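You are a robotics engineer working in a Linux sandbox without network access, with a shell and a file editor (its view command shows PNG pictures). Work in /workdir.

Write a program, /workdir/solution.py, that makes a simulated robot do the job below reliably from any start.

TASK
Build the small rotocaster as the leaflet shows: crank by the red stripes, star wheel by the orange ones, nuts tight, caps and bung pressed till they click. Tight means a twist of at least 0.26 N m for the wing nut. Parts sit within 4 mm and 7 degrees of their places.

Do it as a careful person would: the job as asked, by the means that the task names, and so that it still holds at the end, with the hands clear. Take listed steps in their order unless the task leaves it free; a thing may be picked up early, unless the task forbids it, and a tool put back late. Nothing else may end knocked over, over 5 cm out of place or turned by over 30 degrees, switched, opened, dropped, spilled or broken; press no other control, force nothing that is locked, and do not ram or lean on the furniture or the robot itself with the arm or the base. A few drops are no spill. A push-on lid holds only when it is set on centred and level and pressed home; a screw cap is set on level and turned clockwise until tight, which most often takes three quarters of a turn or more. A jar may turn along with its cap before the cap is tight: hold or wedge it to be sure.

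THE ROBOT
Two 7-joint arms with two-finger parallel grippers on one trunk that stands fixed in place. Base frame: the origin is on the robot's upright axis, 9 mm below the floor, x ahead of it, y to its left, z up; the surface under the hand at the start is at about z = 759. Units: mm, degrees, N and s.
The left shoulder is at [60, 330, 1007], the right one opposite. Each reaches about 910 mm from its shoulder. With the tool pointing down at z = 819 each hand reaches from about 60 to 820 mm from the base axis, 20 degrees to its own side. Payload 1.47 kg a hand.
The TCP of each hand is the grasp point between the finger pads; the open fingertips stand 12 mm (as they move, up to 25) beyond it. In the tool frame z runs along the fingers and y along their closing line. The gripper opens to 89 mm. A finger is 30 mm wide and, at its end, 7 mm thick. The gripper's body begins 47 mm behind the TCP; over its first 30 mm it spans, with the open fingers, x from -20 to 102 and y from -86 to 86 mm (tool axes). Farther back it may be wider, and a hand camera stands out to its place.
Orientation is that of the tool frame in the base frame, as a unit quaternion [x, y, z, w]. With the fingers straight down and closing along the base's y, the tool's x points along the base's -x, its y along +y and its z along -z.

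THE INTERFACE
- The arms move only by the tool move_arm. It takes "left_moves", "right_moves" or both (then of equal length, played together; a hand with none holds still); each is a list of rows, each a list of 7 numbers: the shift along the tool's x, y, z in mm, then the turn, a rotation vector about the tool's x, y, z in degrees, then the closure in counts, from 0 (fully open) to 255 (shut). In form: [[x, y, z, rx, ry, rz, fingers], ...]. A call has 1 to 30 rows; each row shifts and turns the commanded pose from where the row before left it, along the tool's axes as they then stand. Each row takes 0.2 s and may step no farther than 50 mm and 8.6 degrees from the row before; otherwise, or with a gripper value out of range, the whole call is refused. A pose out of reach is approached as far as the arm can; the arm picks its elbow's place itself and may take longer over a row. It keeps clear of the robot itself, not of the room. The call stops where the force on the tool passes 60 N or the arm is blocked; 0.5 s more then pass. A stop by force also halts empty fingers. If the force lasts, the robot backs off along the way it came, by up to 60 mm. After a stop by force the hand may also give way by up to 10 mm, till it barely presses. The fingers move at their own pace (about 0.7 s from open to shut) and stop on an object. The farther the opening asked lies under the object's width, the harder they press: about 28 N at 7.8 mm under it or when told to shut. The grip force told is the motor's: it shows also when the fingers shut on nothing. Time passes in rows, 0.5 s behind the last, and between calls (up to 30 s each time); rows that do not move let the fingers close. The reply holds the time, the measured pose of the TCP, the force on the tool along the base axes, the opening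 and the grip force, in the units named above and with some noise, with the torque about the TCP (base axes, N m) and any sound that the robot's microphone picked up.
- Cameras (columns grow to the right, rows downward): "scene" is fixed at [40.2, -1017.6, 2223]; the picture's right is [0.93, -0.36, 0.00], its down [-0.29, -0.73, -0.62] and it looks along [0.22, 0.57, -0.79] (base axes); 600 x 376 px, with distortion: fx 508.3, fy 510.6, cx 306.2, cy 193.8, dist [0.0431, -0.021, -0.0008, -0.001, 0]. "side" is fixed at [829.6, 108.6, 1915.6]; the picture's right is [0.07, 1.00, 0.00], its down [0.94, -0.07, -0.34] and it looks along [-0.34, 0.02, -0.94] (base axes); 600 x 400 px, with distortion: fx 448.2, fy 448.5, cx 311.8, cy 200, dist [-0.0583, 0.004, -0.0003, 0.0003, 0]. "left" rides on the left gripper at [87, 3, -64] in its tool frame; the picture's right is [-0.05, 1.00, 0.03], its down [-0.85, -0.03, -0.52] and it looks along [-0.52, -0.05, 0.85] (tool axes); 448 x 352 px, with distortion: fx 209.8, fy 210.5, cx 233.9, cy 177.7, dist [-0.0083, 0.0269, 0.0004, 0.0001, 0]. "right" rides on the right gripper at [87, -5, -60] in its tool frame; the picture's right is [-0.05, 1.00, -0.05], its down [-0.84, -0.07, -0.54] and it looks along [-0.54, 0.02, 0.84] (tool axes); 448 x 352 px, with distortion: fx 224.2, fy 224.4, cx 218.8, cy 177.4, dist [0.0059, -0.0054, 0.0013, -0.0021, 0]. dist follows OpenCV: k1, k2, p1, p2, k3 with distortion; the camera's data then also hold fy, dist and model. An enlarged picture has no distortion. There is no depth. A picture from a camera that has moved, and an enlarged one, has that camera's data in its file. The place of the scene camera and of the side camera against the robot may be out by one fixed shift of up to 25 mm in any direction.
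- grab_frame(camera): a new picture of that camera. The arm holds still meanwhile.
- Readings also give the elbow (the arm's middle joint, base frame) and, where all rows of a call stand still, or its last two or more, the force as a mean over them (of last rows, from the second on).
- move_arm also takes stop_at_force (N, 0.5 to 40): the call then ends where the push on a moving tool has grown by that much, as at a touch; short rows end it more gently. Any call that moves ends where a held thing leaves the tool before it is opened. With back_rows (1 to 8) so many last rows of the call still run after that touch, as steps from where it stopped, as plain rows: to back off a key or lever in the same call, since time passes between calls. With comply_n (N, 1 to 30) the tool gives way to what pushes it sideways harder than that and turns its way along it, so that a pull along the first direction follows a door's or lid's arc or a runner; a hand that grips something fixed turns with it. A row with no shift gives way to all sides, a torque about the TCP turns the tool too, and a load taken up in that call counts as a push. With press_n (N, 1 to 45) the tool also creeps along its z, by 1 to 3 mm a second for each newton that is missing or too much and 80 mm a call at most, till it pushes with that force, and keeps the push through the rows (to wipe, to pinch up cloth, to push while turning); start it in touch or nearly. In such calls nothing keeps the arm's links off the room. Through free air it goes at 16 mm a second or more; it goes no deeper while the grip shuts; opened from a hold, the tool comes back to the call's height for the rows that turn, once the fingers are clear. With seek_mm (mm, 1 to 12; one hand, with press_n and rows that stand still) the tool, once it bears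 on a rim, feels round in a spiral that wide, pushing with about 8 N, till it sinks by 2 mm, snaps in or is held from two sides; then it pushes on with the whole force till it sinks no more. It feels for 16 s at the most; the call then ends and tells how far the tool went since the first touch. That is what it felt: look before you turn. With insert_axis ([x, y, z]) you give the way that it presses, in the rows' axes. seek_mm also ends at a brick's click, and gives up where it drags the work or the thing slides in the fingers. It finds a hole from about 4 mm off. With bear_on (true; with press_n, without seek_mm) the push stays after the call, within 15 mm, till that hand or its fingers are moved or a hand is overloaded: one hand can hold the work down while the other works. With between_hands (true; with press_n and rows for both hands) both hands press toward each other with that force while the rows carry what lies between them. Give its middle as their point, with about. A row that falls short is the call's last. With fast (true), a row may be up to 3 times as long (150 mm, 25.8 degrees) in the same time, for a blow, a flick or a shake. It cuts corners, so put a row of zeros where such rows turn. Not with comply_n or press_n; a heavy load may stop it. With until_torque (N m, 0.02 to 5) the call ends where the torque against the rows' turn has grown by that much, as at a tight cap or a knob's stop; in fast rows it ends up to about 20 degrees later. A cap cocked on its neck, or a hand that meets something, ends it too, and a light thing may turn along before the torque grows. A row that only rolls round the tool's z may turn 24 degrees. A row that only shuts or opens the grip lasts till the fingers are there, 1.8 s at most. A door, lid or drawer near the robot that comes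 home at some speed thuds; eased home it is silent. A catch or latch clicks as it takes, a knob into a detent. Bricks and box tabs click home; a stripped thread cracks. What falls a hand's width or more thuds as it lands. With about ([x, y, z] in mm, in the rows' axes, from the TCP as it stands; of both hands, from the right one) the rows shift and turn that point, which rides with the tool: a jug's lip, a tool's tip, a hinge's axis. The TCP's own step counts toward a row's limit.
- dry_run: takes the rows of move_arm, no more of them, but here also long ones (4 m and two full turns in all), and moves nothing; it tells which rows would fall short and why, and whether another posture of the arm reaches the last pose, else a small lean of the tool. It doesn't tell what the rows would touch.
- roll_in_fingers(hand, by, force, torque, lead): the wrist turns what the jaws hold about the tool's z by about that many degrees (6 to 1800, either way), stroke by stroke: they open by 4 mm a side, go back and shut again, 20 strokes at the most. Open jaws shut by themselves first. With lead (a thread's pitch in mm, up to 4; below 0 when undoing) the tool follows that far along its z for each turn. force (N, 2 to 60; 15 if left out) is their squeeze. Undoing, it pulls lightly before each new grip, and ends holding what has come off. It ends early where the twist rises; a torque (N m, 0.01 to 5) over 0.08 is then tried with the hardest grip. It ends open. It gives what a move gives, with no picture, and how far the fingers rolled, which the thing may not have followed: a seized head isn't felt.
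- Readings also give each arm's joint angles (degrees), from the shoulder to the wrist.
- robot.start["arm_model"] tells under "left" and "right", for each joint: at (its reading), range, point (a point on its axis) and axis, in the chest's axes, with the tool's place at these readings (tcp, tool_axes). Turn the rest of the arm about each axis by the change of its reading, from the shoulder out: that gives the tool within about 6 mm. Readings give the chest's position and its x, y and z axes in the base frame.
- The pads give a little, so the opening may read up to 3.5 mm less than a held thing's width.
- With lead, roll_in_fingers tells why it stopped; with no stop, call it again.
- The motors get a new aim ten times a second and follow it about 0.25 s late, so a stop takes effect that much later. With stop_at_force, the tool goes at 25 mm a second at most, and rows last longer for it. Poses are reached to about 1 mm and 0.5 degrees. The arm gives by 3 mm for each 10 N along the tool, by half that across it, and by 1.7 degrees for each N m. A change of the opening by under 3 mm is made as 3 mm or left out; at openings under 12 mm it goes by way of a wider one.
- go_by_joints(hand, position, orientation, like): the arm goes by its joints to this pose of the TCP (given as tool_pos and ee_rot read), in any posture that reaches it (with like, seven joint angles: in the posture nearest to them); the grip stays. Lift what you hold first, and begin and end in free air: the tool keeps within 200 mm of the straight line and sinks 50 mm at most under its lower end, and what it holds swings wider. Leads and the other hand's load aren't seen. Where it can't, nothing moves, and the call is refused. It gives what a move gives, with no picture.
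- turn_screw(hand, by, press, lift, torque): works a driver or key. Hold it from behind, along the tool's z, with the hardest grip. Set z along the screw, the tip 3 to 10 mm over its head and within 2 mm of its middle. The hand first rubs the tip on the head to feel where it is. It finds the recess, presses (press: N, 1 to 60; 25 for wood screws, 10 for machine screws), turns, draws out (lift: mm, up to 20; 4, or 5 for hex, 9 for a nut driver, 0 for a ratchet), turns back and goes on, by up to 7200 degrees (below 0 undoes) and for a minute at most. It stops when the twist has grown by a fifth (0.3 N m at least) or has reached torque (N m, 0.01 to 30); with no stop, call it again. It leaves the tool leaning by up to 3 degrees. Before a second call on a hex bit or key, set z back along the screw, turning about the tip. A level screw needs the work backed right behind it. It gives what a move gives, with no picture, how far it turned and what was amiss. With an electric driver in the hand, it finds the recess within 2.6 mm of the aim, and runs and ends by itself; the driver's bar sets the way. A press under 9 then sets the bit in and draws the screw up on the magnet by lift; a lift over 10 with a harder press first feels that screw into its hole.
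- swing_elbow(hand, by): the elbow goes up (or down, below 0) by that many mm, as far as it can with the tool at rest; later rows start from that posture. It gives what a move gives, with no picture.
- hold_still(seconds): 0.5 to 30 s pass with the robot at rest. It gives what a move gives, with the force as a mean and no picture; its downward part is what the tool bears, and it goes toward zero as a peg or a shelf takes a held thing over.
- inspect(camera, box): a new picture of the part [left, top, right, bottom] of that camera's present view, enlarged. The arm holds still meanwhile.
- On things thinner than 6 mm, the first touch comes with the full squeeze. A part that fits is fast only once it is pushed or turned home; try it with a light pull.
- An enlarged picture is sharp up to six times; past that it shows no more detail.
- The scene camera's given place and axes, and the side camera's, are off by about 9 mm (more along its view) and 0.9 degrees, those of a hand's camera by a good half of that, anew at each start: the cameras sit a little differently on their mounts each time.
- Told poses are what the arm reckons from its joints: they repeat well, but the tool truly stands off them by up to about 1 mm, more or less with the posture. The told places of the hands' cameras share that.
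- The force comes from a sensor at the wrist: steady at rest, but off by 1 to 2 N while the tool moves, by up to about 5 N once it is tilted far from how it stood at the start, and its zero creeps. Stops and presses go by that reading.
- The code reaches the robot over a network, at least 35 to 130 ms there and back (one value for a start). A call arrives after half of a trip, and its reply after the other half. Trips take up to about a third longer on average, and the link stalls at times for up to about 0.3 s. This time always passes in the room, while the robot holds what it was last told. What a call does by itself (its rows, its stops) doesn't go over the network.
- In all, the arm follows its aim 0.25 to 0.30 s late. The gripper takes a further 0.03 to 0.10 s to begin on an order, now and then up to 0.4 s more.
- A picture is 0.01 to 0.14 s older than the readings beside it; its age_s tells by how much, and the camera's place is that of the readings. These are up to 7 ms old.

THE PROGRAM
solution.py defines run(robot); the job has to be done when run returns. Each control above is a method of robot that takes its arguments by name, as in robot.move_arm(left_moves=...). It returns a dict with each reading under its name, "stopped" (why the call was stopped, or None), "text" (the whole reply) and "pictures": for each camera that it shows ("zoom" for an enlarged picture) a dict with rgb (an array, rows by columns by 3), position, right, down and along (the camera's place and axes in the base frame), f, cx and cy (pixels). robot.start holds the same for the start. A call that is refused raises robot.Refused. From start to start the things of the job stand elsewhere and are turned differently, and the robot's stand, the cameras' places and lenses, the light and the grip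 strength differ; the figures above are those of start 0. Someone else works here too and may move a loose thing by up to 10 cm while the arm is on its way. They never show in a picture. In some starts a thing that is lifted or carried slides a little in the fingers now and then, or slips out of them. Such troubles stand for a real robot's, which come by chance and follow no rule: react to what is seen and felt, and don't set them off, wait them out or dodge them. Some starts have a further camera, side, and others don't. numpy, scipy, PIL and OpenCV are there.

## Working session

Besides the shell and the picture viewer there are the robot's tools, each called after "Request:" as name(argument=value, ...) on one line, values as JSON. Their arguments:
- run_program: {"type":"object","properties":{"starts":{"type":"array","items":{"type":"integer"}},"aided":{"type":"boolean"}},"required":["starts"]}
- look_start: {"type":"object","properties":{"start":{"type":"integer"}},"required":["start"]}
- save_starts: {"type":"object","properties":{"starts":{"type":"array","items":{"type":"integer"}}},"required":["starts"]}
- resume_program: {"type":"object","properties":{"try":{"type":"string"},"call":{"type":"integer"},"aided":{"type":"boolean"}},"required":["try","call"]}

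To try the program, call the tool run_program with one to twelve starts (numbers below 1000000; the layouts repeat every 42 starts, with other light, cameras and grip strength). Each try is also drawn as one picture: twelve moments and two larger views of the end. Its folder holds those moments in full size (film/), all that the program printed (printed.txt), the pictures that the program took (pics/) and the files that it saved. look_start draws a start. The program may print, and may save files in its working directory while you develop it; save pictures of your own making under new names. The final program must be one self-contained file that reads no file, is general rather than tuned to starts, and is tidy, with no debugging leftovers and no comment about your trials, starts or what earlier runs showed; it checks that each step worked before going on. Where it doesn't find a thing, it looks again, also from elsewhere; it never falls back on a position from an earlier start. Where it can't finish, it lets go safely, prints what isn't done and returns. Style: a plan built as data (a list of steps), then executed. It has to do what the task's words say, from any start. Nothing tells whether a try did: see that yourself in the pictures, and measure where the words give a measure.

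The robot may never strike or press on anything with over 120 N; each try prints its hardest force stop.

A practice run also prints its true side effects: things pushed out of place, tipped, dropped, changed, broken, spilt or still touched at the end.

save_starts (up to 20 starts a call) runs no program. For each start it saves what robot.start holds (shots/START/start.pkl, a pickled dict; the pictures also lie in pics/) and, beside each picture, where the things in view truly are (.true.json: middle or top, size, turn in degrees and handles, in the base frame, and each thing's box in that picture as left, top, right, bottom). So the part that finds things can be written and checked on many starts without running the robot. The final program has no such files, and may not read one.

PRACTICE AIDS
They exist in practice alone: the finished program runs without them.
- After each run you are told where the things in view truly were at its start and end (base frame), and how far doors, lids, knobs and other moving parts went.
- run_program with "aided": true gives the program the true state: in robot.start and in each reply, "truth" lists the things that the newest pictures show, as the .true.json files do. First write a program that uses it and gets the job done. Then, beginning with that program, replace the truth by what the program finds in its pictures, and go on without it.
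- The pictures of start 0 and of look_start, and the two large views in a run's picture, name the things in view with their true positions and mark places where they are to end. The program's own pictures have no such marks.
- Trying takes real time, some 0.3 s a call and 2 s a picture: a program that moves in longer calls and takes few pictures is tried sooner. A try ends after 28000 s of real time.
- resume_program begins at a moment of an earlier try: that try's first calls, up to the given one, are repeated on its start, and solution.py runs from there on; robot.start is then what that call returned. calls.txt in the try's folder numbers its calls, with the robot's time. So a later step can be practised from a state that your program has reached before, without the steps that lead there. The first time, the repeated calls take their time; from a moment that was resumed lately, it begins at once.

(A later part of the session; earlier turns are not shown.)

```bash
cd /workdir; cat src/d_arm.py src/e_bench.py
```

```text
# ---------------------------------------------------------------------------
# An arm with its gripper and camera
# ---------------------------------------------------------------------------

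FULL_GAP = 88.8
GIVE = 0.5  # mm that the arm yields for each newton
DOWN = np.diag([1.0, -1.0, -1.0])


class Trouble(Exception):
    """Something didn't work out; the step is looked at afresh."""


def tool_axes(yaw, lean=(0, 0, 0)):
    """Fingers down with the camera toward `yaw`, then leaning by a rotation vector."""
    return turn(lean) @ turn(Z * yaw) @ DOWN


def yaw_and_lean(T):
    lean = unit(np.cross(-Z, T[:3, 2])) * angle(-Z, T[:3, 2])
    return heading(turn(-lean) @ T[:3, 0]), lean


def tip_reach(gap):
    """How far the fingertips stand beyond the TCP; the fingers swing on links."""
    return np.sqrt(55 ** 2 - ((gap - 18) / 2) ** 2) - 29.9


@functools.lru_cache(maxsize=None)
def hand_boxes(gap):
    """The hand as (low corner, high corner) boxes in the tool frame; the first four are the fingers."""
    tip, half = tip_reach(gap), gap / 2
    finger = np.array([[(-16, half, tip - 42), (16, half + 7, tip)],
                       [(-8.5, half, tip - 46), (8.5, half + 13.5, tip - 8)],
                       [(-14, half + 1, tip - 75), (14, half + 26, tip - 41)],
                       [(-14, half + 1, tip - 85), (14, half + 38, tip - 49)],
                       [(-8, half + 1, tip - 95), (8, min(half + 51, 86), tip - 57)]])
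    other = (finger * [1, -1, 1])
    fingers = np.stack([finger, np.sort(other, axis=1)], 1).reshape(-1, 2, 3)
    body = [[(-24, -52, -80), (24, 52, -47)], [(-40, -52, -160), (40, 52, -80)],
            [(-60, -17, -127), (-30, 17, -76)], [(70, -22, -108), (112, 22, -64)],
            [(35, -8, -130), (80, 8, -88)], [(-46, -46, -290), (46, 46, -160)]]
    return np.vstack([fingers, body])


def box_corners(boxes):
    picks = np.array(list(itertools.product((0, 1), repeat=3)))
    return boxes[:, picks, [0, 1, 2]].reshape(-1, 3)


def box_distance(boxes, points):
    """The least distance between any of the boxes and any of the points."""
    if not len(points):
        return np.inf
    apart = np.maximum(np.maximum(boxes[:, None, 0] - points, points - boxes[:, None, 1]), 0)
    return np.sqrt(np.einsum("bpj,bpj->bp", apart, apart).min())


class Arm:
    def __init__(self, robot, side):
        self.robot, self.side, self.reading = robot, side, robot.start
        self.outward = 1 if side == "left" else -1
        model = robot.start["arm_model"][side]
        chest = pose(robot.start["chest position"], np.array(robot.start["chest axes"]).T)
        self.zero, self.limits = np.array(model["at"]), np.array(model["range"])
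        self.pivots, self.axes = carry(chest, model["point"]), unit(model["axis"]) @ chest[:3, :3].T
        self.zero_tool = chest @ pose(model["tcp"], np.array(model["tool_axes"]).T)
        self.shoulder = self.pivots[0]
        self.lens = View(robot.start["pictures"][side], self.tool)
        self.told_mount = self.mount = self.lens.mount
        self.aim, self.doubt, self.closure = self.tool, 1.0, 0
        self.parking = pose((280, self.outward * 680, 1120), tool_axes(self.outward * 57))
        self.load, self.hold, self.held_gap = None, None, 0.0
        self.idle_force, self.idle_twist, self.heard = np.zeros(3), 0.0, ""

    @property
    def tool(self):
        return pose(self.read("tool_pos"), Rotation.from_quat(self.read("ee_rot")).as_matrix())

    @property
    def gap(self):
        return float(self.read("finger_gap"))

    @property
    def force(self):
        return self.read("contact_force") - self.idle_force

    @property
    def twist(self):
        """The torque against a clockwise turn, as seen from above."""
        return self.read("moment")[2] - self.idle_twist

    @property
    def wanted_gap(self):
        return FULL_GAP * (1 - self.closure / 255)

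    def read(self, name):
        return np.array(self.reading[f"{self.side}_{name}"], float)

    # Kinematics

    def chain(self, joints):
        """The tool's pose and each joint's pivot and axis at these joint angles."""
        R, p, pivots, axes = np.eye(3), np.zeros(3), [], []
        for pivot, axis, by in zip(self.pivots, self.axes, joints - self.zero):
            pivots.append(R @ pivot + p)
            axes.append(R @ axis)
            R = R @ turn(axis * by)
            p = pivots[-1] - R @ pivot
        return pose(p, R) @ self.zero_tool, np.array(pivots), np.array(axes)

    def solve(self, T, joints):
        """Joint angles near the given ones that put the tool at T, or None."""
        weights = np.array([1, 1, 1, 4, 4, 4])
        for _ in range(30):
            tool, pivots, axes = self.chain(joints)
            error = twist_between(tool, T) * weights
            if np.abs(error).max() < 0.5:
                return joints
            J = np.c_[np.radians(np.cross(axes, tool[:3, 3] - pivots)), axes].T * weights[:, None]
            step = J.T @ np.linalg.solve(J @ J.T + 0.02 * np.eye(6), error)
            joints = joints + step / max(1, np.abs(step).max() / 20)
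        return None

    def bearing(self, T):
        return heading(T[:3, 3] - self.shoulder)

    def posture(self, T):
        """The elbow-up joint angles for a tool pose, or None if it is out of easy reach."""
        wrist = T[:3, 3] - 247 * T[:3, 2] - self.shoulder
        if np.linalg.norm(wrist) > 720:
            return None
        bearing = heading(wrist)
        roll = wrap(yaw_and_lean(T)[0] - bearing)
        joints = self.solve(T, np.array([-self.outward * bearing, 10, 0, 105, 0, 65, self.outward * roll]))
        if joints is None:
            return None
        joints[6] = wrap(joints[6])
        from_other_arm = np.linalg.norm((self.chain(joints)[1] - self.shoulder * [1, -1, 1])[:, :2], axis=1).min()
        return joints if self.slack(joints) > 0 and from_other_arm > 275 else None

    def forearm(self, T):
        """Points from about the elbow to the wrist, with the tool at T."""
        back = T[:3, 3] - 247 * T[:3, 2]
        part_way = 0.42 * (back - self.shoulder)
        elbow = self.shoulder + part_way + Z * np.sqrt(max(295 ** 2 - part_way @ part_way, 0))
        return np.linspace(elbow, back + 76 * unit(np.cross(T[:3, 2], np.cross(elbow - back, T[:3, 2]))), 9)

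    def slack(self, joints):
        """How many degrees the joints keep from their ends, the elbow from being stretched."""
        ends = np.minimum(joints - self.limits[:, 0], self.limits[:, 1] - joints)
        return min(ends.min() - 4, ends[6] - 12, joints[3] - 40, 140 - joints[5])

    def within_reach(self, T):
        """T, drawn toward the shoulder or pushed off it as far as the wrist needs."""
        wrist = T[:3, 3] - 247 * T[:3, 2] - self.shoulder
        out, farthest = np.hypot(*wrist[:2]), np.sqrt(max(655 ** 2 - wrist[2] ** 2, 250 ** 2))
        if not 210 < out < farthest and self.posture(T) is None:
            return shifted(T, unit(wrist * [1, 1, 0]) * (np.clip(out, 210, farthest) - out))
        return T

    def between(self, A, B):
        """Poses on the way from A to B, rolling the way round that the wrist can."""
        (yaw_a, lean_a), (yaw_b, lean_b) = yaw_and_lean(A), yaw_and_lean(B)
        joints = self.posture(B)
        rolls = [self.outward * self.read("joint angles")[6], 0 if joints is None else self.outward * joints[6]]
        yaw_a, yaw_b = [self.bearing(T) + roll + wrap(yaw - self.bearing(T) - roll)
                        for T, yaw, roll in zip((A, B), (yaw_a, yaw_b), rolls)]
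        turning = np.hypot(yaw_b - yaw_a, np.linalg.norm(lean_b - lean_a))
        share = np.linspace(0, 1, int(max(np.linalg.norm(B[:3, 3] - A[:3, 3]) / 35, turning / 7.5)) + 2)
        return [pose(A[:3, 3] + k * (B[:3, 3] - A[:3, 3]),
                     tool_axes(yaw_a + k * (yaw_b - yaw_a), lean_a + k * (lean_b - lean_a))) for k in share]

    # Moving

    def rows(self, path, stride):
        """Rows of move_arm that lead from the commanded pose through the poses of the path."""
        rows, here = [], self.aim
        for T in path:
            shift, by = T[:3, 3] - here[:3, 3], rotvec(inverse(here) @ T)
            n = int(np.ceil(max(np.linalg.norm(shift) / stride, np.linalg.norm(by) / 8.4) - 1e-6))
            if np.abs([*shift, *by[:2]]).max() < 1e-6:
                shift, by, n = 0 * shift, by * Z, int(np.ceil(abs(by[2]) / 23))
            rows += [[*shift / n @ here[:3, :3] @ turn(by * i / n), *by / n] for i in range(n)]
            here = T
        return rows

    def set_gap(self, gap):
        """The opening that the fingers take from the next move on."""
        self.closure = int(np.clip(round(255 * (1 - gap / FULL_GAP)), 0, 255))

    def call(self, control, **arguments):
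        try:
            reply = getattr(self.robot, control)(**arguments)
        except self.robot.Refused as refusal:
            raise Trouble(f"the {self.side} arm refused: {refusal}") from refusal
        self.heard += reply.get("heard") or ""
        return reply

    def note(self, reading):
        """Takes in the reply to a move; returns why the move was stopped, if it was."""
        self.reading = reading
        if self.load and self.gap < 0.6 * self.held_gap:
            thing, self.load, self.aim, self.doubt = self.load, None, self.tool, 9.0
            thing.pose, thing.astray = self.tool @ self.hold, True
            raise Trouble(f"the {thing.name} has slipped out of the fingers")
        return reading["stopped"]

    def send(self, rows, **options):
        rows = [[float(v) for v in row] + [self.closure] for row in rows]
        return self.note(self.call("move_arm", **{self.side + "_moves": rows}, **options))

    def move(self, *path, stride=45, **options):
        """Goes through free air; True unless something stopped it."""
        rows = self.rows(path, stride) + [[0] * 6]
        self.doubt += (0.003 * np.linalg.norm(path[-1][:3, 3] - self.aim[:3, 3])) ** 2 + 1e-3
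        self.aim = path[-1]
        if any(self.send(rows[i:i + 30], **options) for i in range(0, len(rows), 30)):
            self.aim, self.doubt = self.tool, 1.0
            return False
        miss = twist_between(self.aim, self.tool)
        arrived = np.abs(miss).max() < 2.5 or self.doubt > 5
        gain = self.doubt / (self.doubt + 0.12) if arrived else 1.0
        self.aim = nudged(self.aim, miss * np.repeat([gain, max(gain, 0.5)], 3))
        self.doubt = 0.12 * gain
        return arrived

    def settle(self, T, point, way):
        """Goes to T, and tries again while this point of the tool ends off the line along `way`."""
        for _ in range(4):
            self.move(T)
            miss = carry(T, point) - carry(self.tool, point)
            if np.linalg.norm(np.cross(miss, way)) < 0.35 and abs(miss @ way) < 3:
                return
            T = shifted(T, -0.4 * way)
        if np.linalg.norm(miss) > 3:
            raise Trouble(f"the {self.side} hand can't get to its place")

    def tare(self):
        self.idle_force, self.idle_twist = self.read("contact_force"), self.read("moment")[2]

    def advance(self, way, distance, force, stride=4.0):
        """Goes straight on till it is pushed back with this force; True if it was."""
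        n = int(np.clip(distance / stride, 1, 29)) + 1
        touched = self.send([[*way @ self.aim[:3, :3] * distance / n, 0, 0, 0]] * n, stop_at_force=force)
        gone = (self.tool - self.aim)[:3, 3] @ way if touched else distance
        self.aim = shifted(self.aim, way * gone)
        return bool(touched)

    def press(self, way, force, path=(), rest=5, **options):
        """Pushes along `way` with this force, all along the path; returns why it was stopped, if it was."""
        rows = self.rows(path, 3) + [[0] * 6] * rest
        stopped = self.send(rows, press_n=float(np.clip(force - self.idle_force @ way, 1, 45)),
                            insert_axis=(way @ self.aim[:3, :3]).tolist(), **options)
        aim = path[-1] if path else self.aim
        self.aim = self.tool if stopped else shifted(aim, way * (((self.tool - aim)[:3, 3] - GIVE * self.force) @ way))
        self.doubt = 9.0
        return stopped

    def yielded(self, way):
        """The commanded pose, moved so as to take most of the sideways strain off the hand."""
        return shifted(self.aim, 0.25 * (self.force - way * (self.force @ way)))

    def ease(self, way):
        """Stops pushing."""
        self.press(way, 1, rest=4 + int(np.linalg.norm(self.force) / 6))
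        self.move(self.tool, stride=3)

    def room_to_roll(self, sense):
        """How many degrees the wrist may still roll clockwise (+1) or the other way (-1)."""
        return 158 + sense * self.outward * self.read("joint angles")[6]

    def grip(self, gap):
        self.set_gap(gap)
        self.send([[0] * 6] * 2)

    def rejoin(self, T):
        """Goes to T by the joints, ending elbow-up; False if there is no way."""
        try:
            reading = self.call("go_by_joints", hand=self.side, position=T[:3, 3].tolist(), like=self.posture(T).tolist(),
                                orientation=Rotation.from_matrix(T[:3, :3]).as_quat().tolist())
        except Trouble:
            return False
        stopped = self.note(reading)
        self.aim, self.doubt = self.tool, 1.0
        if stopped:
            raise Trouble(f"the {self.side} arm was held up on its way")
        return True

    # Looking

    def fingers(self):
        """The fingers as a shape, to tell what they hide; a little enlarged unless that would cover a thin load."""
        margin = np.array([-0.7, -0.2, -0.2] if 1.5 < self.gap < 6 else [1.2] * 3)
        return Screen([box(*extents.T) for extents in hand_boxes(self.gap)[:6] + [-margin, margin]])

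    def picture(self, window=None):
        """A picture from the hand: all of it, or the window (left, top, right, bottom) enlarged."""
        if window is None:
            picture = self.call("grab_frame", camera=self.side)["pictures"][self.side]
        else:
            window = [int(round(v)) for v in window]
            picture = self.call("inspect", camera=self.side, box=window)["pictures"]["zoom"]
        view = View(picture, camera_pose(picture) @ inverse(self.told_mount), self.mount)
        view.arm, view.screens = self, [(self.fingers(), view.carrier)]
        return view

    def look(self, points, margin=1.25):
        """An enlarged picture that takes in these points."""
        size = self.lens.size
        pixels = np.clip(self.lens.project(points, self.tool @ self.mount), 0, size)
        half = size * np.clip((np.ptp(pixels, axis=0) * margin / size).max(), 1 / 6, 0.995) / 2
        middle = np.clip((pixels.min(0) + pixels.max(0)) / 2, half, size - half)
        return self.picture([*middle - half, *middle + half])

    def with_camera_at(self, eye, R):
        return pose(eye - R @ self.mount[:3, 3], R)
# ---------------------------------------------------------------------------
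# The bench: what stands on it, and how to get about without touching it
# ---------------------------------------------------------------------------

CELL, CORNER, CELLS = 5, np.array([-100, -1000]), (280, 400)
USUAL_TABLE = 750
FOREARM = 110  # the room that the forearm needs round its axis
SLIDE = 30  # how far a load may slide down in the fingers unnoticed


def cells(points):
    return tuple(np.clip((points[:, :2] - CORNER) / CELL + 0.5, 0, np.array(CELLS) - 1).astype(int).T)


def cell_points(z):
    return np.dstack([*(np.indices(CELLS) * CELL + CORNER[:, None, None]), np.full(CELLS, z)])


@functools.lru_cache(maxsize=None)
def hand_points(gap):
    """Points at most 45 mm apart throughout the hand."""
    return np.vstack([list(itertools.product(*[np.linspace(a, b, int((b - a) / 45) + 2) for a, b in extents.T]))
                      for extents in hand_boxes(gap)])


class Thing:
    def __init__(self, name, shape, T):
        self.name, self.shape, self.pose = name, shape, T
        self.astray = False  # it has left its pose, and must be searched for
        self.examined = False  # its pose was worked out from several sides
        self.host, self.place = None, None  # what it is built onto, and where it belongs within that

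    @property
    def middle(self):
        return carry(self.pose, self.shape.middle)

    @property
    def corners(self):
        return carry(self.pose, self.shape.vertices)


def footprint(thing, margin=0):
    """The cells under a thing's corners, as pixels of a map."""
    return np.array(cells(thing.corners + margin * unit((thing.corners - thing.middle) * [1, 1, 0]))[::-1]).T


class Obstacles:
    """The table, the robot's trunk and some things, as they stand at one moment."""

    def __init__(self, things, table):
        self.things, self.table = things, table
        self.points = np.vstack([np.zeros((1, 3))] + [carry(thing.pose, thing.shape.skin) for thing in things])

    def heights(self):
        heights = np.full(CELLS, self.table + (0 if self.things else 200), np.float32)
        heights[cell_points(0)[..., 0] < 110] = 1080
        np.maximum.at(heights, cells(self.points), self.points[:, 2])
        return cv2.dilate(heights, cv2.getStructuringElement(cv2.MORPH_ELLIPSE, (13, 13)))

    def clearance(self, T, gap):
        """How far the hand at T keeps from everything, up to 12 mm."""
        boxes = hand_boxes(gap)
        corners = carry(T, box_corners(boxes))
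        room = min(corners[:, 2].min() - self.table, 12)
        if room > 0:
            near = ((self.points > corners.min(0) - room) & (self.points < corners.max(0) + room)).all(1)
            room = min(room, box_distance(boxes, carry(inverse(T), self.points[near])))
        for thing in self.things:
            near = np.linalg.norm(corners - thing.middle, axis=1) < thing.shape.radius + room
            if room > 0 and near.any():
                room = min(room, thing.shape.outside(carry(inverse(thing.pose), corners[near])))
        return room

    def under_forearm(self, arm, T):
        """How far the things beneath stand up into the forearm's way, with the tool at T."""
        apart = self.points[self.points[:, 2] > self.table + 40][::3, None] - arm.forearm(T)
        chords = FOREARM ** 2 - (apart[..., :2] ** 2).sum(-1)
        return (apart[..., 2][chords > 0] + np.sqrt(chords[chords > 0])).max(initial=0)

    def rise(self, arm, T, points):
        """How far the tool must rise from T for these points of its frame, and the forearm, to pass over everything."""
        points = carry(T, points)
        return max((self.heights[cells(points)] - points[:, 2]).max() + 22, self.under_forearm(arm, T))


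class Bench:
    def __init__(self, robot):
        self.arms = [Arm(robot, side) for side in ("left", "right")]
        self.things, self.placed, self.active, self.doubted = [], {}, None, False
        self.venture, self.mishaps = [], []  # the tool pose now aimed at, and those at which something went wrong
        self.letdowns = []  # the points at which a part seemed to lie, but didn't
        self.table, self.bare = USUAL_TABLE, np.zeros(CELLS, np.float32)
        self.scale, self.leaflet_size, self.shapes = 1.0, 1.0, {}

    def shape(self, name):
        scale = self.leaflet_size if name == "leaflet" else self.scale
        if (name, scale) not in self.shapes:
            self.shapes[name, scale] = Shape(SOLIDS[name], scale)
        return self.shapes[name, scale]

    def sized(self, T):
        """A pose within the nominal kit, for the kit at hand."""
        return pose(T[:3, 3] * self.scale, T[:3, :3])

    def add(self, name, T):
        self.things.append(Thing(name, self.shape(name), T))
        return self.things[-1]

    def named(self, name):
        return [thing for thing in self.present() if thing.name == name]

    def present(self, *left_out):
        return [thing for thing in self.things if thing not in left_out and not thing.astray]

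    def screens(self, *left_out):
        return [(thing.shape, thing.pose) for thing in self.present(*left_out)]

    def obstacles(self, *left_out):
        return Obstacles(self.present(*left_out), self.table)

    def trust(self, T):
        """How far to believe a sighting at T, after the letdowns there."""
        return 0.6 ** sum(np.linalg.norm(T[:3, 3] - point) < 25 for point in self.letdowns)

    def shift(self, thing, T):
        """Notes that a thing, with all that is built on it, is at T."""
        for rider in self.things:
            if rider.host is thing:
                self.shift(rider, T @ inverse(thing.pose) @ rider.pose)
        thing.pose = pose(T[:3, 3], turn(rotvec(T)))

    def bulk(self, arm, slide=0):
        """Points throughout the hand and its load, in the tool frame."""
        points = [hand_points(0), hand_points(int(max(arm.gap, arm.wanted_gap)))]
        if arm.load:
            load = carry(arm.hold, arm.load.shape.skin[::3])
            points += [load, load + Z * slide, load - arm.aim[2, :3] * slide]
        return np.vstack(points)

    def over(self, arm, T, least, slide=0):
        """T, raised by at least so much, and till the hand and its load are above everything."""
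        return arm.within_reach(shifted(T, Z * max(self.obstacles(arm.load).rise(arm, T, self.bulk(arm, slide)), least)))

    def route(self, arm, T):
        """Poses that lead up from where the hand is, over everything on the way, and down to T."""
        obstacles, points = self.obstacles(arm.load), self.bulk(arm, SLIDE)
        path = arm.between(arm.aim, T)
        levels = np.array([P[2, 3] + obstacles.rise(arm, shifted(P, -15 * Z), points) for P in path])
        levels = np.minimum(np.maximum.accumulate(levels), np.maximum.accumulate(levels[::-1])[::-1])
        path = [arm.within_reach(shifted(P, Z * (level - P[2, 3]))) for P, level in zip(path, levels)]
        return [self.over(arm, arm.aim, 0), *[shifted(P, Z * obstacles.rise(arm, P, points)) for P in path], T]

    def swing(self, arm, T, obstacles):
        """Goes to T by the joints, if their plain way there is short and clear; True if it did."""
        now, easy, points = arm.read("joint angles"), arm.posture(T), self.bulk(arm, SLIDE)
        if easy is None:
            return False
        tools = np.array([arm.chain(joints)[0] for joints in np.linspace(now, easy, int(np.abs(easy - now).max() / 3) + 2)])
        track, line = tools[:, :3, 3], np.linspace(tools[0, :3, 3], tools[-1, :3, 3], len(tools))
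        if (np.linalg.norm(track - line, axis=1).max() < 170 and track[:, 2].min() > line[:, 2].min() - 35
                and all(obstacles.rise(arm, P, points) < 10 for P in tools)):
            return arm.rejoin(T)
        return False

    def travel(self, arm, T):
        """Takes the hand to T, a pose with free air above it, once the other arm is out of the way.

        Long stretches are gone by the joints, which keeps the elbow up.
        """
        if self.active not in (None, arm):
            self.park(self.active)
        self.active, obstacles = arm, self.obstacles(arm.load)
        raised, *path = self.route(arm, T)
        if np.linalg.norm((raised - arm.aim)[:3, 3]) > 5 or not arm.load and abs(arm.gap - arm.wanted_gap) > 5:
            arm.move(raised)
        while path:
            gone = next((n for n in range(len(path), 4, -1) if self.swing(arm, path[n - 1], obstacles)), 0)
            if not gone and not arm.move(*path[:5]) and len(path) <= 5:
                raise Trouble(f"the {arm.side} arm was held up on its way")
            del path[:gone or 5]

    def park(self, arm):
        self.travel(arm, arm.parking)
        self.active = None
```

```bash
cd /workdir; cat src/f_survey.py src/g_planning.py
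```

```text
# ---------------------------------------------------------------------------
# Looking over the bench
# ---------------------------------------------------------------------------

# Where the cameras look down from, each as (x, y to the arm's own side, roll).
FIRST_LOOK = [(350, 500, -45), (600, 575, 45), (550, 425, -90), (600, 125, -90), (500, 125, -45)]
SECOND_LOOK = [(450, 550, 90), (720, 450, -45), (700, 220, 0), (450, 275, 0), (350, 80, 45)]
# Close views, each as (roll, lean sideways, lean outward).
CLOSE_LOOKS = [(-90, 18, -8), (0, 0, -38), (90, -18, -8)]
CALIBRATION_LOOKS = [(-135, 0, 0), (-90, 32, 0), (-45, 0, -15), (0, 0, -40), (45, -32, 0), (90, 0, 20), (135, 0, -10)]
TALL_PARTS = ["inner frame", "rest", "upright"]
CREDIBLE, FAINT = 0.36, 0.12


def looking_down(arm, eye, roll):
    """The tool pose that has the camera at the eye, or as near as it gets, looking about straight down."""
    R = turn(Z * (heading(eye - arm.shoulder) + arm.outward * roll)) @ tool_axes(0, Y * -30)
    return arm.within_reach(arm.with_camera_at(eye, R))


def look_over(bench, places):
    views = []
    for arm in sorted(bench.arms, key=lambda arm: arm is not bench.active):
        arm.set_gap(0)
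        for x, y, roll in places:
            bench.travel(arm, looking_down(arm, np.array([x, y * arm.outward, bench.table + 440]), roll))
            views.append(arm.picture())
    return views


def ranked(shape, poses, views, screens, kind):
    """(merit, pose) for each of the poses once it is fitted to all views; the best comes first."""
    results, slack = [], 5 + shape.radius / 12
    for T in poses:
        T = fit(shape, T, views, on_table(0.6 * slack, min(10, 400 / shape.radius)), screens, slack)
        usual = max(T[2, :3] @ R @ up for R in kind.symmetry for up in kind.ups) > 0.95
        results.append((merit(shape, T, views, screens) * (1 if usual else 0.85), T))
    return sorted(results, key=lambda result: -result[0])


def calibrate(bench, views):
    """Fits the board's place, the kit's size, the table's height and the cameras' mounts together."""
    board, sightings = bench.placed["board"], []
    for view in views:
        T, screens = board.pose, bench.screens(board)
        for slack in (25, 8):
            T = fit(board.shape, T, [view], np.array([1, 1, 1, 0.1, 0.1, 0.1]) * slack / 2.5, screens, slack)
        points = board.shape.points[visible_edges(view, board.shape, T, screens)[0]]
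        if len(points) > 350 and support(board.shape, T, [view], screens) > 0.68:
            sightings.append((view, points[::30] / bench.scale, view.project(carry(T, points[::30]))))
    spread = np.r_[20, 20, 20, 5, 0.1, np.tile([5, 5, 6, 0.5, 0.5, 0.5], 2)]

    def unpack(x):
        x = x * spread
        mounts = {arm: nudged(arm.told_mount, twist) for arm, twist in zip(bench.arms, x[5:].reshape(2, 6))}
        return nudged(board.pose, [*x[:3], 0, 0, x[3]]), bench.scale + x[4], mounts

    def misses(x):
        T, scale, mounts = unpack(x)
        return np.concatenate([x / 4] + [
            (view.project(carry(T, points * scale), view.carrier @ mounts[view.arm]) - pixels).ravel()
            * view.grain(board.middle) / (0.2 + 0.001 * np.linalg.norm(view.eye - board.middle))
            for view, points, pixels in sightings])

    board.pose, bench.scale, mounts = unpack(least_squares(misses, 0 * spread, loss="soft_l1").x)
    board.shape, bench.table = bench.shape("board"), board.pose[2, 3]
    for view in views:
        view.mount = view.arm.mount = mounts[view.arm]


def find_board(bench, views):
    """Finds the board while neither its size nor the table's height is known."""
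    shape, kind, best = bench.shape("board"), Kind(1, "red", SINGLE), (0.25, None, None)
    for view in sorted(views, key=lambda view: -(view.palette["wood"] * view.palette.over_table).sum())[:4]:
        for T in distinct(spot(view, shape, kind, [Z], [bench.table], []), shape, kind, 3):
            for slack in (25, 10):
                T = fit(shape, T, [view], [slack / 2, slack / 2, slack, 0.5, 0.5, 2], slack=slack)
            best = max(best, (merit(shape, T, [view], []), T, view.eye), key=lambda entry: entry[0])
    _, T, eye = best
    if T is not None:
        bench.scale = (eye[2] - bench.table) / (eye[2] - T[2, 3])
        T = pose(eye + (T[:3, 3] - eye) * bench.scale, turn(Z * heading(T[:3, 0])))
        bench.placed["board"] = bench.add("board", T)
        calibrate(bench, views)
    return T is not None


def map_table(bench, views):
    """Notes where bare table was seen."""
    points = cell_points(bench.table)
    for view in views:
        pixels = view.project(points)
        bare = view.palette["table"] * view.palette.over_table * ~blind(view, [])
        bench.bare = np.maximum(bench.bare, sample(bare, pixels) * view.shows(pixels))


def find_leaflet(bench, views):
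    """Finds the leaflet, and its size, by the gap that its foot leaves in the bare table."""
    map_table(bench, views)
    evidence, best = np.float32(bench.bare > 0.5), (-np.inf,)
    paint(evidence, footprint(bench.placed["board"]), 0.6)
    for yaw, size in itertools.product(range(-30, 31, 2), np.arange(0.9, 1.11, 0.02)):
        offsets = np.dstack([*(np.indices((121, 121)) - 60) * CELL]) @ turn(Z * yaw)[:2, :2] / size
        ahead, beside = offsets[..., 0], np.abs(offsets[..., 1]) - 207
        foot = (ahead > 0) & (ahead < 180) & (beside < 0)
        zones = [(-1, foot), (-0.5, foot & (ahead < 30)), (-0.5, foot & (ahead < 90) & (beside > -30)),
                 (1, (np.abs(ahead + 15) < 15) & (beside < 0)), (1, (np.abs(ahead - 45) < 45) & (np.abs(beside - 15) < 15))]
        scores = cv2.filter2D(evidence, -1, sum(weight * zone / zone.sum() for weight, zone in zones))
        best = max(best, (*cv2.minMaxLoc(scores)[1::2], yaw, size))
    _, at, yaw, bench.leaflet_size = best
    T = pose(cell_points(bench.table)[at[::-1]], turn(Z * yaw))
    bench.add("leaflet", fit(bench.shape("leaflet"), T, views, on_table(4, 1), bench.screens(), 7))


def find_rack(bench, views):
    shape, kind, screens = bench.shape("full rack"), Kind(1, "wood", SINGLE), bench.screens()
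    trials = [trial for view in views for trial in spot(view, shape, kind, [Z], [bench.table], screens)]
    for score, T in ranked(shape, distinct(trials, shape, kind, 4), views, screens, kind)[:1]:
        if score > CREDIBLE:
            bench.add("rack", T)


def candidates(bench, name, views, thorough):
    """(merit, pose) for all that looks like this part and is no other known thing; the best comes first."""
    shape, kind, results = bench.shape(name), KINDS[name], []
    for rack in bench.named("rack"):
        places = [rack.pose @ bench.sized(T) for part, T in RACK_PLACES if part == name]
        results += [(1.3 * score, T) for score, T in ranked(shape, places, views, bench.screens(), kind)]
    if thorough or sum(score > CREDIBLE for score, _ in results) < kind.count:
        grounds = [(bench.table, ())] + [(bench.table + 21 * bench.scale, [bench.placed["board"]])] * thorough
        for level, ground in grounds:
            screens, ups = bench.screens(*ground), kind.ups + kind.odd_ups * thorough
            trials = [(score, T) for view in views for score, T in spot(view, shape, kind, ups, [level], screens)
                      if on_board(bench, carry(T, shape.middle)) == bool(ground)]
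            results += ranked(shape, distinct(trials, shape, kind, 4 * kind.count + 3), views, bench.screens(), kind)
    return sorted([(score * bench.trust(T), T) for score, T in results], key=lambda result: -result[0])


def on_board(bench, point):
    board = bench.placed["board"]
    return bool((np.abs(carry(inverse(board.pose), point)) < board.shape.vertices.max(0))[:2].all())


def missing(bench):
    return [name for name, kind in KINDS.items() if len(bench.named(name)) < kind.count]


def is_new(bench, name, T):
    middle = carry(T, bench.shape(name).middle)
    return name in missing(bench) and all(
        np.linalg.norm(middle - other.middle) > min(other.shape.radius, 40) for other in bench.named(name))


def find_parts(bench, views, names, thorough=False):
    """Adds the parts that the views show and that are not known yet."""
    if not bench.named("rack"):
        find_rack(bench, views)
    for name in names:
        for score, T in candidates(bench, name, views, thorough):
            if score > CREDIBLE and is_new(bench, name, T):
                bench.add(name, T)


def close_ups(bench, arm, points, looks, distance, margin):
    """Yields enlarged pictures of the points from several sides."""
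    middle, obstacles = (points.min(0) + points.max(0)) / 2, bench.obstacles()
    arm.set_gap(0)
    for roll, sideways, outward in looks:
        R = turn(Z * arm.bearing(pose(middle))) @ tool_axes(roll, (sideways, outward, 0))
        T = arm.with_camera_at(middle - distance * R @ unit([-0.3, 0, 1]), R)
        for _ in range(2):
            T = arm.within_reach(T)
            T = shifted(T, Z * obstacles.rise(arm, shifted(T, -12 * Z), hand_points(0)))
        if arm.posture(T) is not None:
            bench.travel(arm, T)
            yield arm.look(points, margin)


def survey(bench):
    """Finds everything on the bench and calibrates the hand cameras."""
    for arm in bench.arms:
        arm.move(shifted(arm.aim, Z * max(1080 - arm.aim[2, 3], 1)))
        arm.rejoin(arm.parking)
    views = look_over(bench, FIRST_LOOK)
    if not find_board(bench, views):
        views += look_over(bench, SECOND_LOOK)
        if not find_board(bench, views):
            raise Trouble("the base board is nowhere to be seen")
    find_leaflet(bench, views)
    find_parts(bench, views, TALL_PARTS)
    corners = bench.placed["board"].corners
    close = [view for arm in bench.arms[::-1] for view in close_ups(bench, arm, corners, CALIBRATION_LOOKS, 170, 1.0)]
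    for _ in range(2):
        calibrate(bench, views + close)
    del bench.things[1:]
    find_leaflet(bench, views)
    find_parts(bench, views, KINDS)
    for thing in bench.things:
        if thing.name in KINDS:
            paint(bench.bare, footprint(thing, 15), 1)
    for name in missing(bench):
        views += search(bench, name, views)


def nearest_arm(bench, point):
    return min(bench.arms, key=lambda arm: np.linalg.norm(point - arm.shoulder) - 120 * (arm is bench.active))


def examine(bench, thing):
    """Looks at a thing from several sides and works out how it lies, be that askew; returns the merit of that."""
    shape, screens, random = thing.shape, bench.screens(thing), np.random.default_rng(0)
    around = thing.middle + (shape.radius + 25) * np.vstack([np.eye(3), -np.eye(3)])
    views = list(close_ups(bench, nearest_arm(bench, thing.middle), around, CLOSE_LOOKS, 150 + shape.radius, 1.3))
    best, middle = 0.0, pose(shape.middle)
    tumbles = [(0, R) for R in sorted(Rotation.create_group("O").as_matrix(), key=np.trace, reverse=True)]
    shakes = [(wildness, np.eye(3)) for wildness in [0.1, 0.3, 1, 1, 3, 3] * 8]
    for count, (wildness, R) in enumerate(tumbles[:1] + (shakes + tumbles) * 2):
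        T = nudged(thing.pose @ middle, random.normal(0, np.repeat([6 * min(wildness, 1), 40 * wildness], 3)))
        T = T @ pose(R=R) @ inverse(middle)
        for slack in (10, 3):
            T = fit(shape, T, views, np.repeat([0.4, 25 / shape.radius], 3) * slack, screens, slack)
        score = merit(shape, T, views, screens) * (carry(T, shape.vertices)[:, 2].min() > bench.table - 3)
        if score > best:
            best, thing.pose = score, T
        if best < count / 480 or best > CREDIBLE and support(shape, thing.pose, views, screens) > 0.75:
            break
    thing.examined = True
    return best * min(support(shape, thing.pose, views, screens) / 0.62, 1) ** 2


def blue_spread(view, drawing):
    """How far the blue in the leaflet's view from above spreads across the page and up it, or None."""
    across, up = np.meshgrid(np.arange(-85, 85, 0.5), np.arange(-60, 60, 0.5))
    logs = np.log(sample(cv2.GaussianBlur(view.rgb, (0, 0), 1), view.project(
        carry(drawing, np.dstack([across, up, 0 * up])))) + 8)
    brightness, blueness = logs.mean(-1), logs[..., 2] - logs[..., 0]
    paper = brightness > np.percentile(brightness, 75)
    brightness, blueness = brightness - np.median(brightness[paper]), blueness - np.median(blueness[paper])
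    inked = cv2.morphologyEx(np.uint8(brightness < -0.35), cv2.MORPH_OPEN, np.ones((11, 11)))
    for left, low, width, height, area in cv2.connectedComponentsWithStats(inked)[2][1:]:
        if 150 < width < 270 and 105 < height < 170 and area > 0.7 * width * height:
            inside = cv2.blur(blueness, (5, 5))[low + 4:low + height - 4, left + 4:left + width - 20]
            blue = np.argwhere(inside > max(0.15, 0.4 * inside.max()))
            return blue.std(0)[::-1] if len(blue) > 60 else None
    return None


def read_leaflet(bench):
    """Which caps the leaflet shows on the uprights, and which on the outer frame."""
    leaflet = bench.named("leaflet")[0]
    drawing = leaflet.pose @ np.diag([*[bench.leaflet_size] * 3, 1]) @ TOP_VIEW
    arms = sorted(bench.arms, key=lambda arm: arm is not nearest_arm(bench, drawing[:3, 3]))
    for (lean, aside), arm in itertools.product([(25, 0), (35, 25), (35, -25), (10, 0)], arms):
        R = turn(Z * (heading(leaflet.pose[:3, 0]) + aside)) @ tool_axes(arm.outward * 90, Y * -(lean + 15))
        T = bench.over(arm, arm.with_camera_at(drawing[:3, 3] - 400 * R @ unit([-0.3, 0, 1]), R), 0)
        if arm.posture(T) is not None:
            arm.set_gap(0)
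            bench.travel(arm, T)
            spread = blue_spread(arm.look(carry(drawing, box(170, 120, 1).vertices), 1.05), drawing)
            if spread is not None and spread.max() > max(3 * spread.min(), 30):
                return ("blue cap", "black cap") if spread[0] > spread[1] else ("black cap", "blue cap")
    raise Trouble("the leaflet can't be read")


def take_stock(bench, views):
    """Follows the loose things that the views show, and forgets those that have left their places."""
    for thing in bench.present():
        screens = bench.screens(thing)
        plain = [view for view in views if exposure(view, thing.shape, thing.pose, screens) > 0.4]
        if plain and not thing.host and thing.name in KINDS:
            T = fit(thing.shape, thing.pose, plain, on_table(3), screens, 6)
            if support(thing.shape, T, plain, screens) < 0.4 and merit(thing.shape, T, plain, screens) < 0.25:
                bench.things.remove(thing)
    find_parts(bench, views, missing(bench))


def search(bench, name, known_views=(), near=None):
    """Searches for a part, first near where it was last; returns the new views."""
    views, rejected = [], []
    for places in (None, SECOND_LOOK, FIRST_LOOK):
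        if name not in missing(bench):
            break
        if places:
            views += look_over(bench, places)
        elif near is not None:
            ground = [*near[:2], bench.table] + 200 * np.array([X, -X, Y, -Y])
            views += close_ups(bench, nearest_arm(bench, near), ground, CLOSE_LOOKS, 400, 3)
        if views:
            take_stock(bench, views)
        found = candidates(bench, name, [*known_views, *views], True) if name in missing(bench) else []
        tried = len(rejected)
        for score, T in found:
            fresh = all(np.linalg.norm(T[:3, 3] - point) > 20 for point in rejected)
            if score > FAINT and fresh and len(rejected) < tried + 2 and is_new(bench, name, T):
                thing = bench.add(name, T)
                if examine(bench, thing) < CREDIBLE:
                    bench.things.remove(thing)
                    rejected.append(T[:3, 3])
    bench.letdowns += rejected
    return views


def find_build(bench):
    """Finds the board again, with all that is built on it."""
    board, kind = bench.placed["board"], Kind(1, "red", SINGLE)
    views = list(close_ups(bench, nearest_arm(bench, board.middle), board.corners, CLOSE_LOOKS, 450, 3))
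    trials = [trial for view in views for trial in spot(view, board.shape, kind, [Z], [board.corners[:, 2].min()], [])]
    score, T = ranked(board.shape, [board.pose, *distinct(trials, board.shape, kind, 4)], views, [], kind)[0]
    if score < FAINT:
        raise Trouble("the base board can't be made out")
    bench.shift(board, T)
    take_stock(bench, views)
# ---------------------------------------------------------------------------
# Choosing the arm and the grip
# ---------------------------------------------------------------------------

# A point between the pads, the closing line, the width there, how far the fingertips may go past
# the point, and how much worse this grip is than the best.
Grip = collections.namedtuple("Grip", "point axis width deepest cost", defaults=(0,))
CAP_GRIPS = [Grip((0, 0, 11), X, 38.6, 8), Grip((0, 0, 14), Y, 14.2, 5.5, 1)]
MOULD_GRIPS = [Grip((0, 0, 16), Y, 53.8, 11), Grip((0, 0, 16), X, 69.8, 11, 1)]
GRIPS = {
    "peg": [Grip((0, 0, 38), Y, 14, 14)],
    "rest": [Grip((0, 0, 102), Y, 36, 20), Grip((0, 0, 100), X, 80, 20, 4)],
    "upright": [Grip((0, 0, 125), Y, 15, 20), Grip((0, 0, 134), X, 28, 8, 2)],
    "outer frame": [grip for a, b in itertools.product((1, -1), repeat=2) for grip in (
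        Grip((106.5 * a, 38 * b, 17), X, 14.2, 14), Grip((36 * a, 78.1 * b, 8), Y, 14, 5.5, 3))],
    "inner frame": [Grip((x, y, 17), Y, 12.1, 14) for x in (-27, 27) for y in (-52.15, 52.15)],
    "blue cap": CAP_GRIPS, "black cap": CAP_GRIPS,
    "crank": [Grip((35, -52, 0), Y, 17.8, 5.5), Grip((7.8, 0, 0), X, 15.6, 5.5, 2)],
    "star wheel": [Grip((0, 0, 17), X, 42.4, 36), Grip((0, 0, 13), Y, 14, 14, 1)],
    "lower mould": MOULD_GRIPS, "upper mould": MOULD_GRIPS,
    "batten": [Grip((0, 0, 5.5), Y, 32, 3.5), Grip((28, 0, 5.5), Y, 32, 3.5, 3)],
    "wing nut": [Grip((0, 0, 16), Y, 3.2, 3.5)],
    "bung": [Grip((0, 0, 18), Y, 18, 8)],
}
DEPTHS, SIDE_SHIFTS = (36, 20, 14, 11, 8, 5.5, 3.5, 1.5), (0, -6, 6, -11, 11)
MOST_LEAN, MOST_COST, RELAY_COST = 62, 45, 15
HOP = 6  # how far over the table a part may be let go when the fingers touch down first

# hold is the part's pose in the tool frame; start and goal are its poses before and after.
Transfer = collections.namedtuple("Transfer", "cost arm hold width start goal")
# The level stretch that a part comes in by, from its goal, and whether the tool must stand on its axis.
Arrival = collections.namedtuple("Arrival", "back coaxial", defaults=(0 * Z, False))


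def alike(thing, T):
    """All poses in which the thing looks as it does at T."""
    middle = thing.shape.middle
    return [T @ pose(middle - R @ middle, R) for R in KINDS[thing.name].symmetry]


def lean_cost(T):
    """Leaning is bad, the more so with the camera low; pads that slope can't be trusted."""
    camera, slope, along = np.moveaxis(T[..., 2, :3], -1, 0)
    lean = np.degrees(np.arccos(np.clip(-along, -1, 1)))
    cost = (lean / 18) ** 2 + 4 * np.minimum(camera, 0) ** 2 + 40 * slope ** 2
    return np.where(lean < MOST_LEAN, cost, np.inf)


def reach_cost(obstacles, arm, T, points):
    """How awkward it is for the arm to come down to T from where these points of the tool clear everything."""
    slack = np.inf
    for P in (T, shifted(T, Z * max(obstacles.rise(arm, T, points), 50))):
        joints = arm.posture(P)
        if joints is None:
            return np.inf
        slack = min(slack, arm.slack(joints))
    return np.inf if obstacles.under_forearm(arm, T) else max(20 - slack, 0) * 0.2


def room_cost(obstacles, T, width, back=0 * Z):
    """How tight it is for the hand at T, shut and a little open, coming from above and then from `back`."""
    room = obstacles.clearance(T, width)
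    for offset in (0 * Z, back + 12 * Z, back + 35 * Z, back + 80 * Z) + (back,) * bool(back.any()):
        if room > 1.2:
            room = min(room, obstacles.clearance(shifted(T, offset), min(width + 6, FULL_GAP)))
    return max(4 - room, 0) if room > 1.2 else np.inf


def mishap_cost(bench, T):
    """Tool poses at which things keep going wrong are shunned."""
    mishaps = sum((np.abs(twist_between(T, U)) < [20, 20, 20, 17, 17, 17]).all() for U in bench.mishaps)
    return min(2 * mishaps ** 2, 18)


def easiest(bench, poses, gap, *touched):
    """The arm, and that one of the tool poses, which it reaches best without touching other things."""
    obstacles, best = bench.obstacles(*touched), (np.inf, None, None)
    for T, arm in itertools.product(sorted(poses, key=lean_cost), bench.arms):
        cost = lean_cost(T) + mishap_cost(bench, T) + (arm is not bench.active)
        if cost < best[0]:
            cost += reach_cost(obstacles, arm, T, hand_points(0))
        if cost < best[0]:
            best = min(best, (cost + room_cost(obstacles, T, gap), arm, T), key=lambda entry: entry[0])
    if best[1] is None:
        raise Trouble("neither hand can get there")
    bench.venture = [best[2]]
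    return best[1:]


def seats(bench, grip, R):
    """(cost, tool pose within the part) for each way to seat the pads at a grip; the best comes first."""
    point, reach = np.array(grip.point) * bench.scale, tip_reach(grip.width * bench.scale)
    return sorted(((0.15 * abs(aside) + 3 * np.log(grip.deepest / depth + 1) - 2,
                    pose(point + R @ [aside, 0, depth * bench.scale - reach], R))
                   for depth in DEPTHS if depth <= grip.deepest for aside in SIDE_SHIFTS), key=lambda seat: seat[0])


def orientations(grip):
    """The ways in which the tool may point at a grip, as rotations within the part."""
    for side, tilt in itertools.product((1, -1), np.arange(0, 360, 7.5)):
        y, z = side * grip.axis, turn(grip.axis * tilt) @ -Z
        yield np.column_stack([np.cross(y, z), y, z])


def free_spots(bench, thing):
    """Roomy places on the table: a handy one for each arm, and two that both may reach."""
    free = np.uint8(bench.bare > 0.5)
    for other in bench.things:
        if other is not thing:
            paint(free, footprint(other), 0)
    room = cv2.distanceTransform(free, cv2.DIST_L2, 5) * CELL - 0.9 * thing.shape.radius
    points = cell_points(bench.table)
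    stretch = [np.abs(np.linalg.norm((points - arm.shoulder)[..., :2], axis=-1) - 450) for arm in bench.arms]
    spots, taken = [], room < 5
    for awkward in (np.maximum(*stretch),) * 2 + tuple(stretch):
        worth = np.minimum(room, 70) - np.maximum(awkward - 60, 0) / 3 - np.linalg.norm(points - thing.middle, axis=-1) / 30
        if not taken.all():
            spots.append(points[~taken][worth[~taken].argmax()])
            taken = taken | (np.linalg.norm(points - spots[-1], axis=-1) < 60)
    return spots


def lying(thing, spots, up):
    """Poses in which the thing can be set down at the spots with this axis up."""
    shape = thing.shape
    return [pose(spot - R @ shape.middle * [1, 1, 0] - Z * (shape.vertices @ R[2]).min(), R)
            for spot in spots for R in attitudes(up, KINDS[thing.name].symmetry, 45)]


def route_cost(route):
    return sum(transfer.cost + RELAY_COST for transfer in route) - RELAY_COST if route else np.inf


class Planner:
    """Finds ways to move one thing while all else stands still."""

    def __init__(self, bench, thing):
        self.bench, self.thing, self.obstacles, self.known = bench, thing, bench.obstacles(thing), {}
        self.itself = Obstacles([Thing(thing.name, thing.shape, np.eye(4))], -np.inf)

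    def recall(self, function, *arguments):
        key = (function, *[np.int32(a * 100 + 1e6 + 0.3).tobytes() if isinstance(a, np.ndarray) else a for a in arguments])
            self.known[key] = function(*arguments)

    def reach(self, arm, T):
        points = np.vstack([hand_points(40), Z * 25 - T[2, :3] * np.ptp(self.thing.shape.vertices[:, 2])])
        return reach_cost(self.obstacles, arm, T, points) + mishap_cost(self.bench, T)

    def best_end(self, arm, poses, grasp, seat, width, back, worst):
        """(cost, pose) for that one of the part's poses at which the arm holds it best."""
        best, leans = (np.inf, None), lean_cost(poses @ grasp)
        for i in np.argsort(leans.round(2), kind="stable"):
            cost = leans[i]
            if cost < worst:
                cost += self.recall(self.reach, arm, poses[i] @ grasp)
            if cost < worst:
                cost += self.recall(room_cost, self.obstacles, poses[i] @ seat, width, back)
            if cost < worst:
                best, worst = (cost, poses[i]), cost - 1 - (len(poses) > 8) * 2
        return best

    def transfer(self, starts, goals, arrival, worst):
        """The best way to bring the thing with one grip from one of the starts to one of the goals, or None."""
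        ends = [np.array([U for T in poses for U in alike(self.thing, T)]) for poses in (starts, goals)]
        order, worst, best = np.argsort([len(poses) for poses in ends]), min(worst, MOST_COST), None
        options = [([lean_cost(poses @ pose(R=R)).min() for poses in ends] + [grip.cost], grip, R)
                   for grip in GRIPS[self.thing.name] for R in orientations(grip)]
        for least, grip, R in sorted(options, key=lambda option: sum(option[0])):
            width = grip.width * self.bench.scale
            ways = seats(self.bench, grip, R) if sum(least) < worst and width < FULL_GAP - 2 else []
            if arrival.coaxial:
                ways = [(cost, seat) for cost, seat in ways if np.abs(seat[:2, 2:]).max() < 0.01]
            for (seat_cost, seat), arm in itertools.product(ways, self.bench.arms):
                costs, chosen = least + [seat_cost + 0.4 * (arm is not self.bench.active)], [None, None]
                if sum(costs) >= worst or self.recall(self.itself.clearance, seat, width + 3) < 1:
                    continue
                for i in order:
                    if sum(costs) < worst:
                        costs[i], chosen[i] = self.best_end(
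                            arm, ends[i], ways[0][1], seat, width, arrival.back * i, worst - sum(costs) + costs[i])
                if sum(costs) < worst:
                    worst, best = sum(costs) - 0.3, Transfer(sum(costs), arm, inverse(seat), width, *chosen)
        return best

    def route(self, goals, arrival, legs, worst=np.inf):
        """Up to so many transfers that bring the thing to a goal, by way of the table; [] if there are none."""
        direct, kind = self.transfer([self.thing.pose], goals, arrival, worst), KINDS[self.thing.name]
        best, worst = ([direct], direct.cost) if direct else ([], worst)
        for up in kind.ups + kind.odd_ups * (legs > 2) if legs > 1 and worst > RELAY_COST + 3 else ():
            stops = lying(self.thing, self.recall(free_spots, self.bench, self.thing), up)
            last = stops and self.transfer(stops, goals, arrival, worst - RELAY_COST)
            if last:
                seat = inverse(last.hold)
                stops = [shifted(T, Z * HOP) for T in stops if self.best_end(
                    last.arm, np.array(alike(self.thing, T)), seat, seat, last.width, 0 * Z, last.cost + 3)[0] < np.inf]
                first = stops and self.route(stops, Arrival(), legs - 1, worst - RELAY_COST - last.cost)
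                if first:
                    best, worst = first + [last], route_cost(first + [last])
        return best
```

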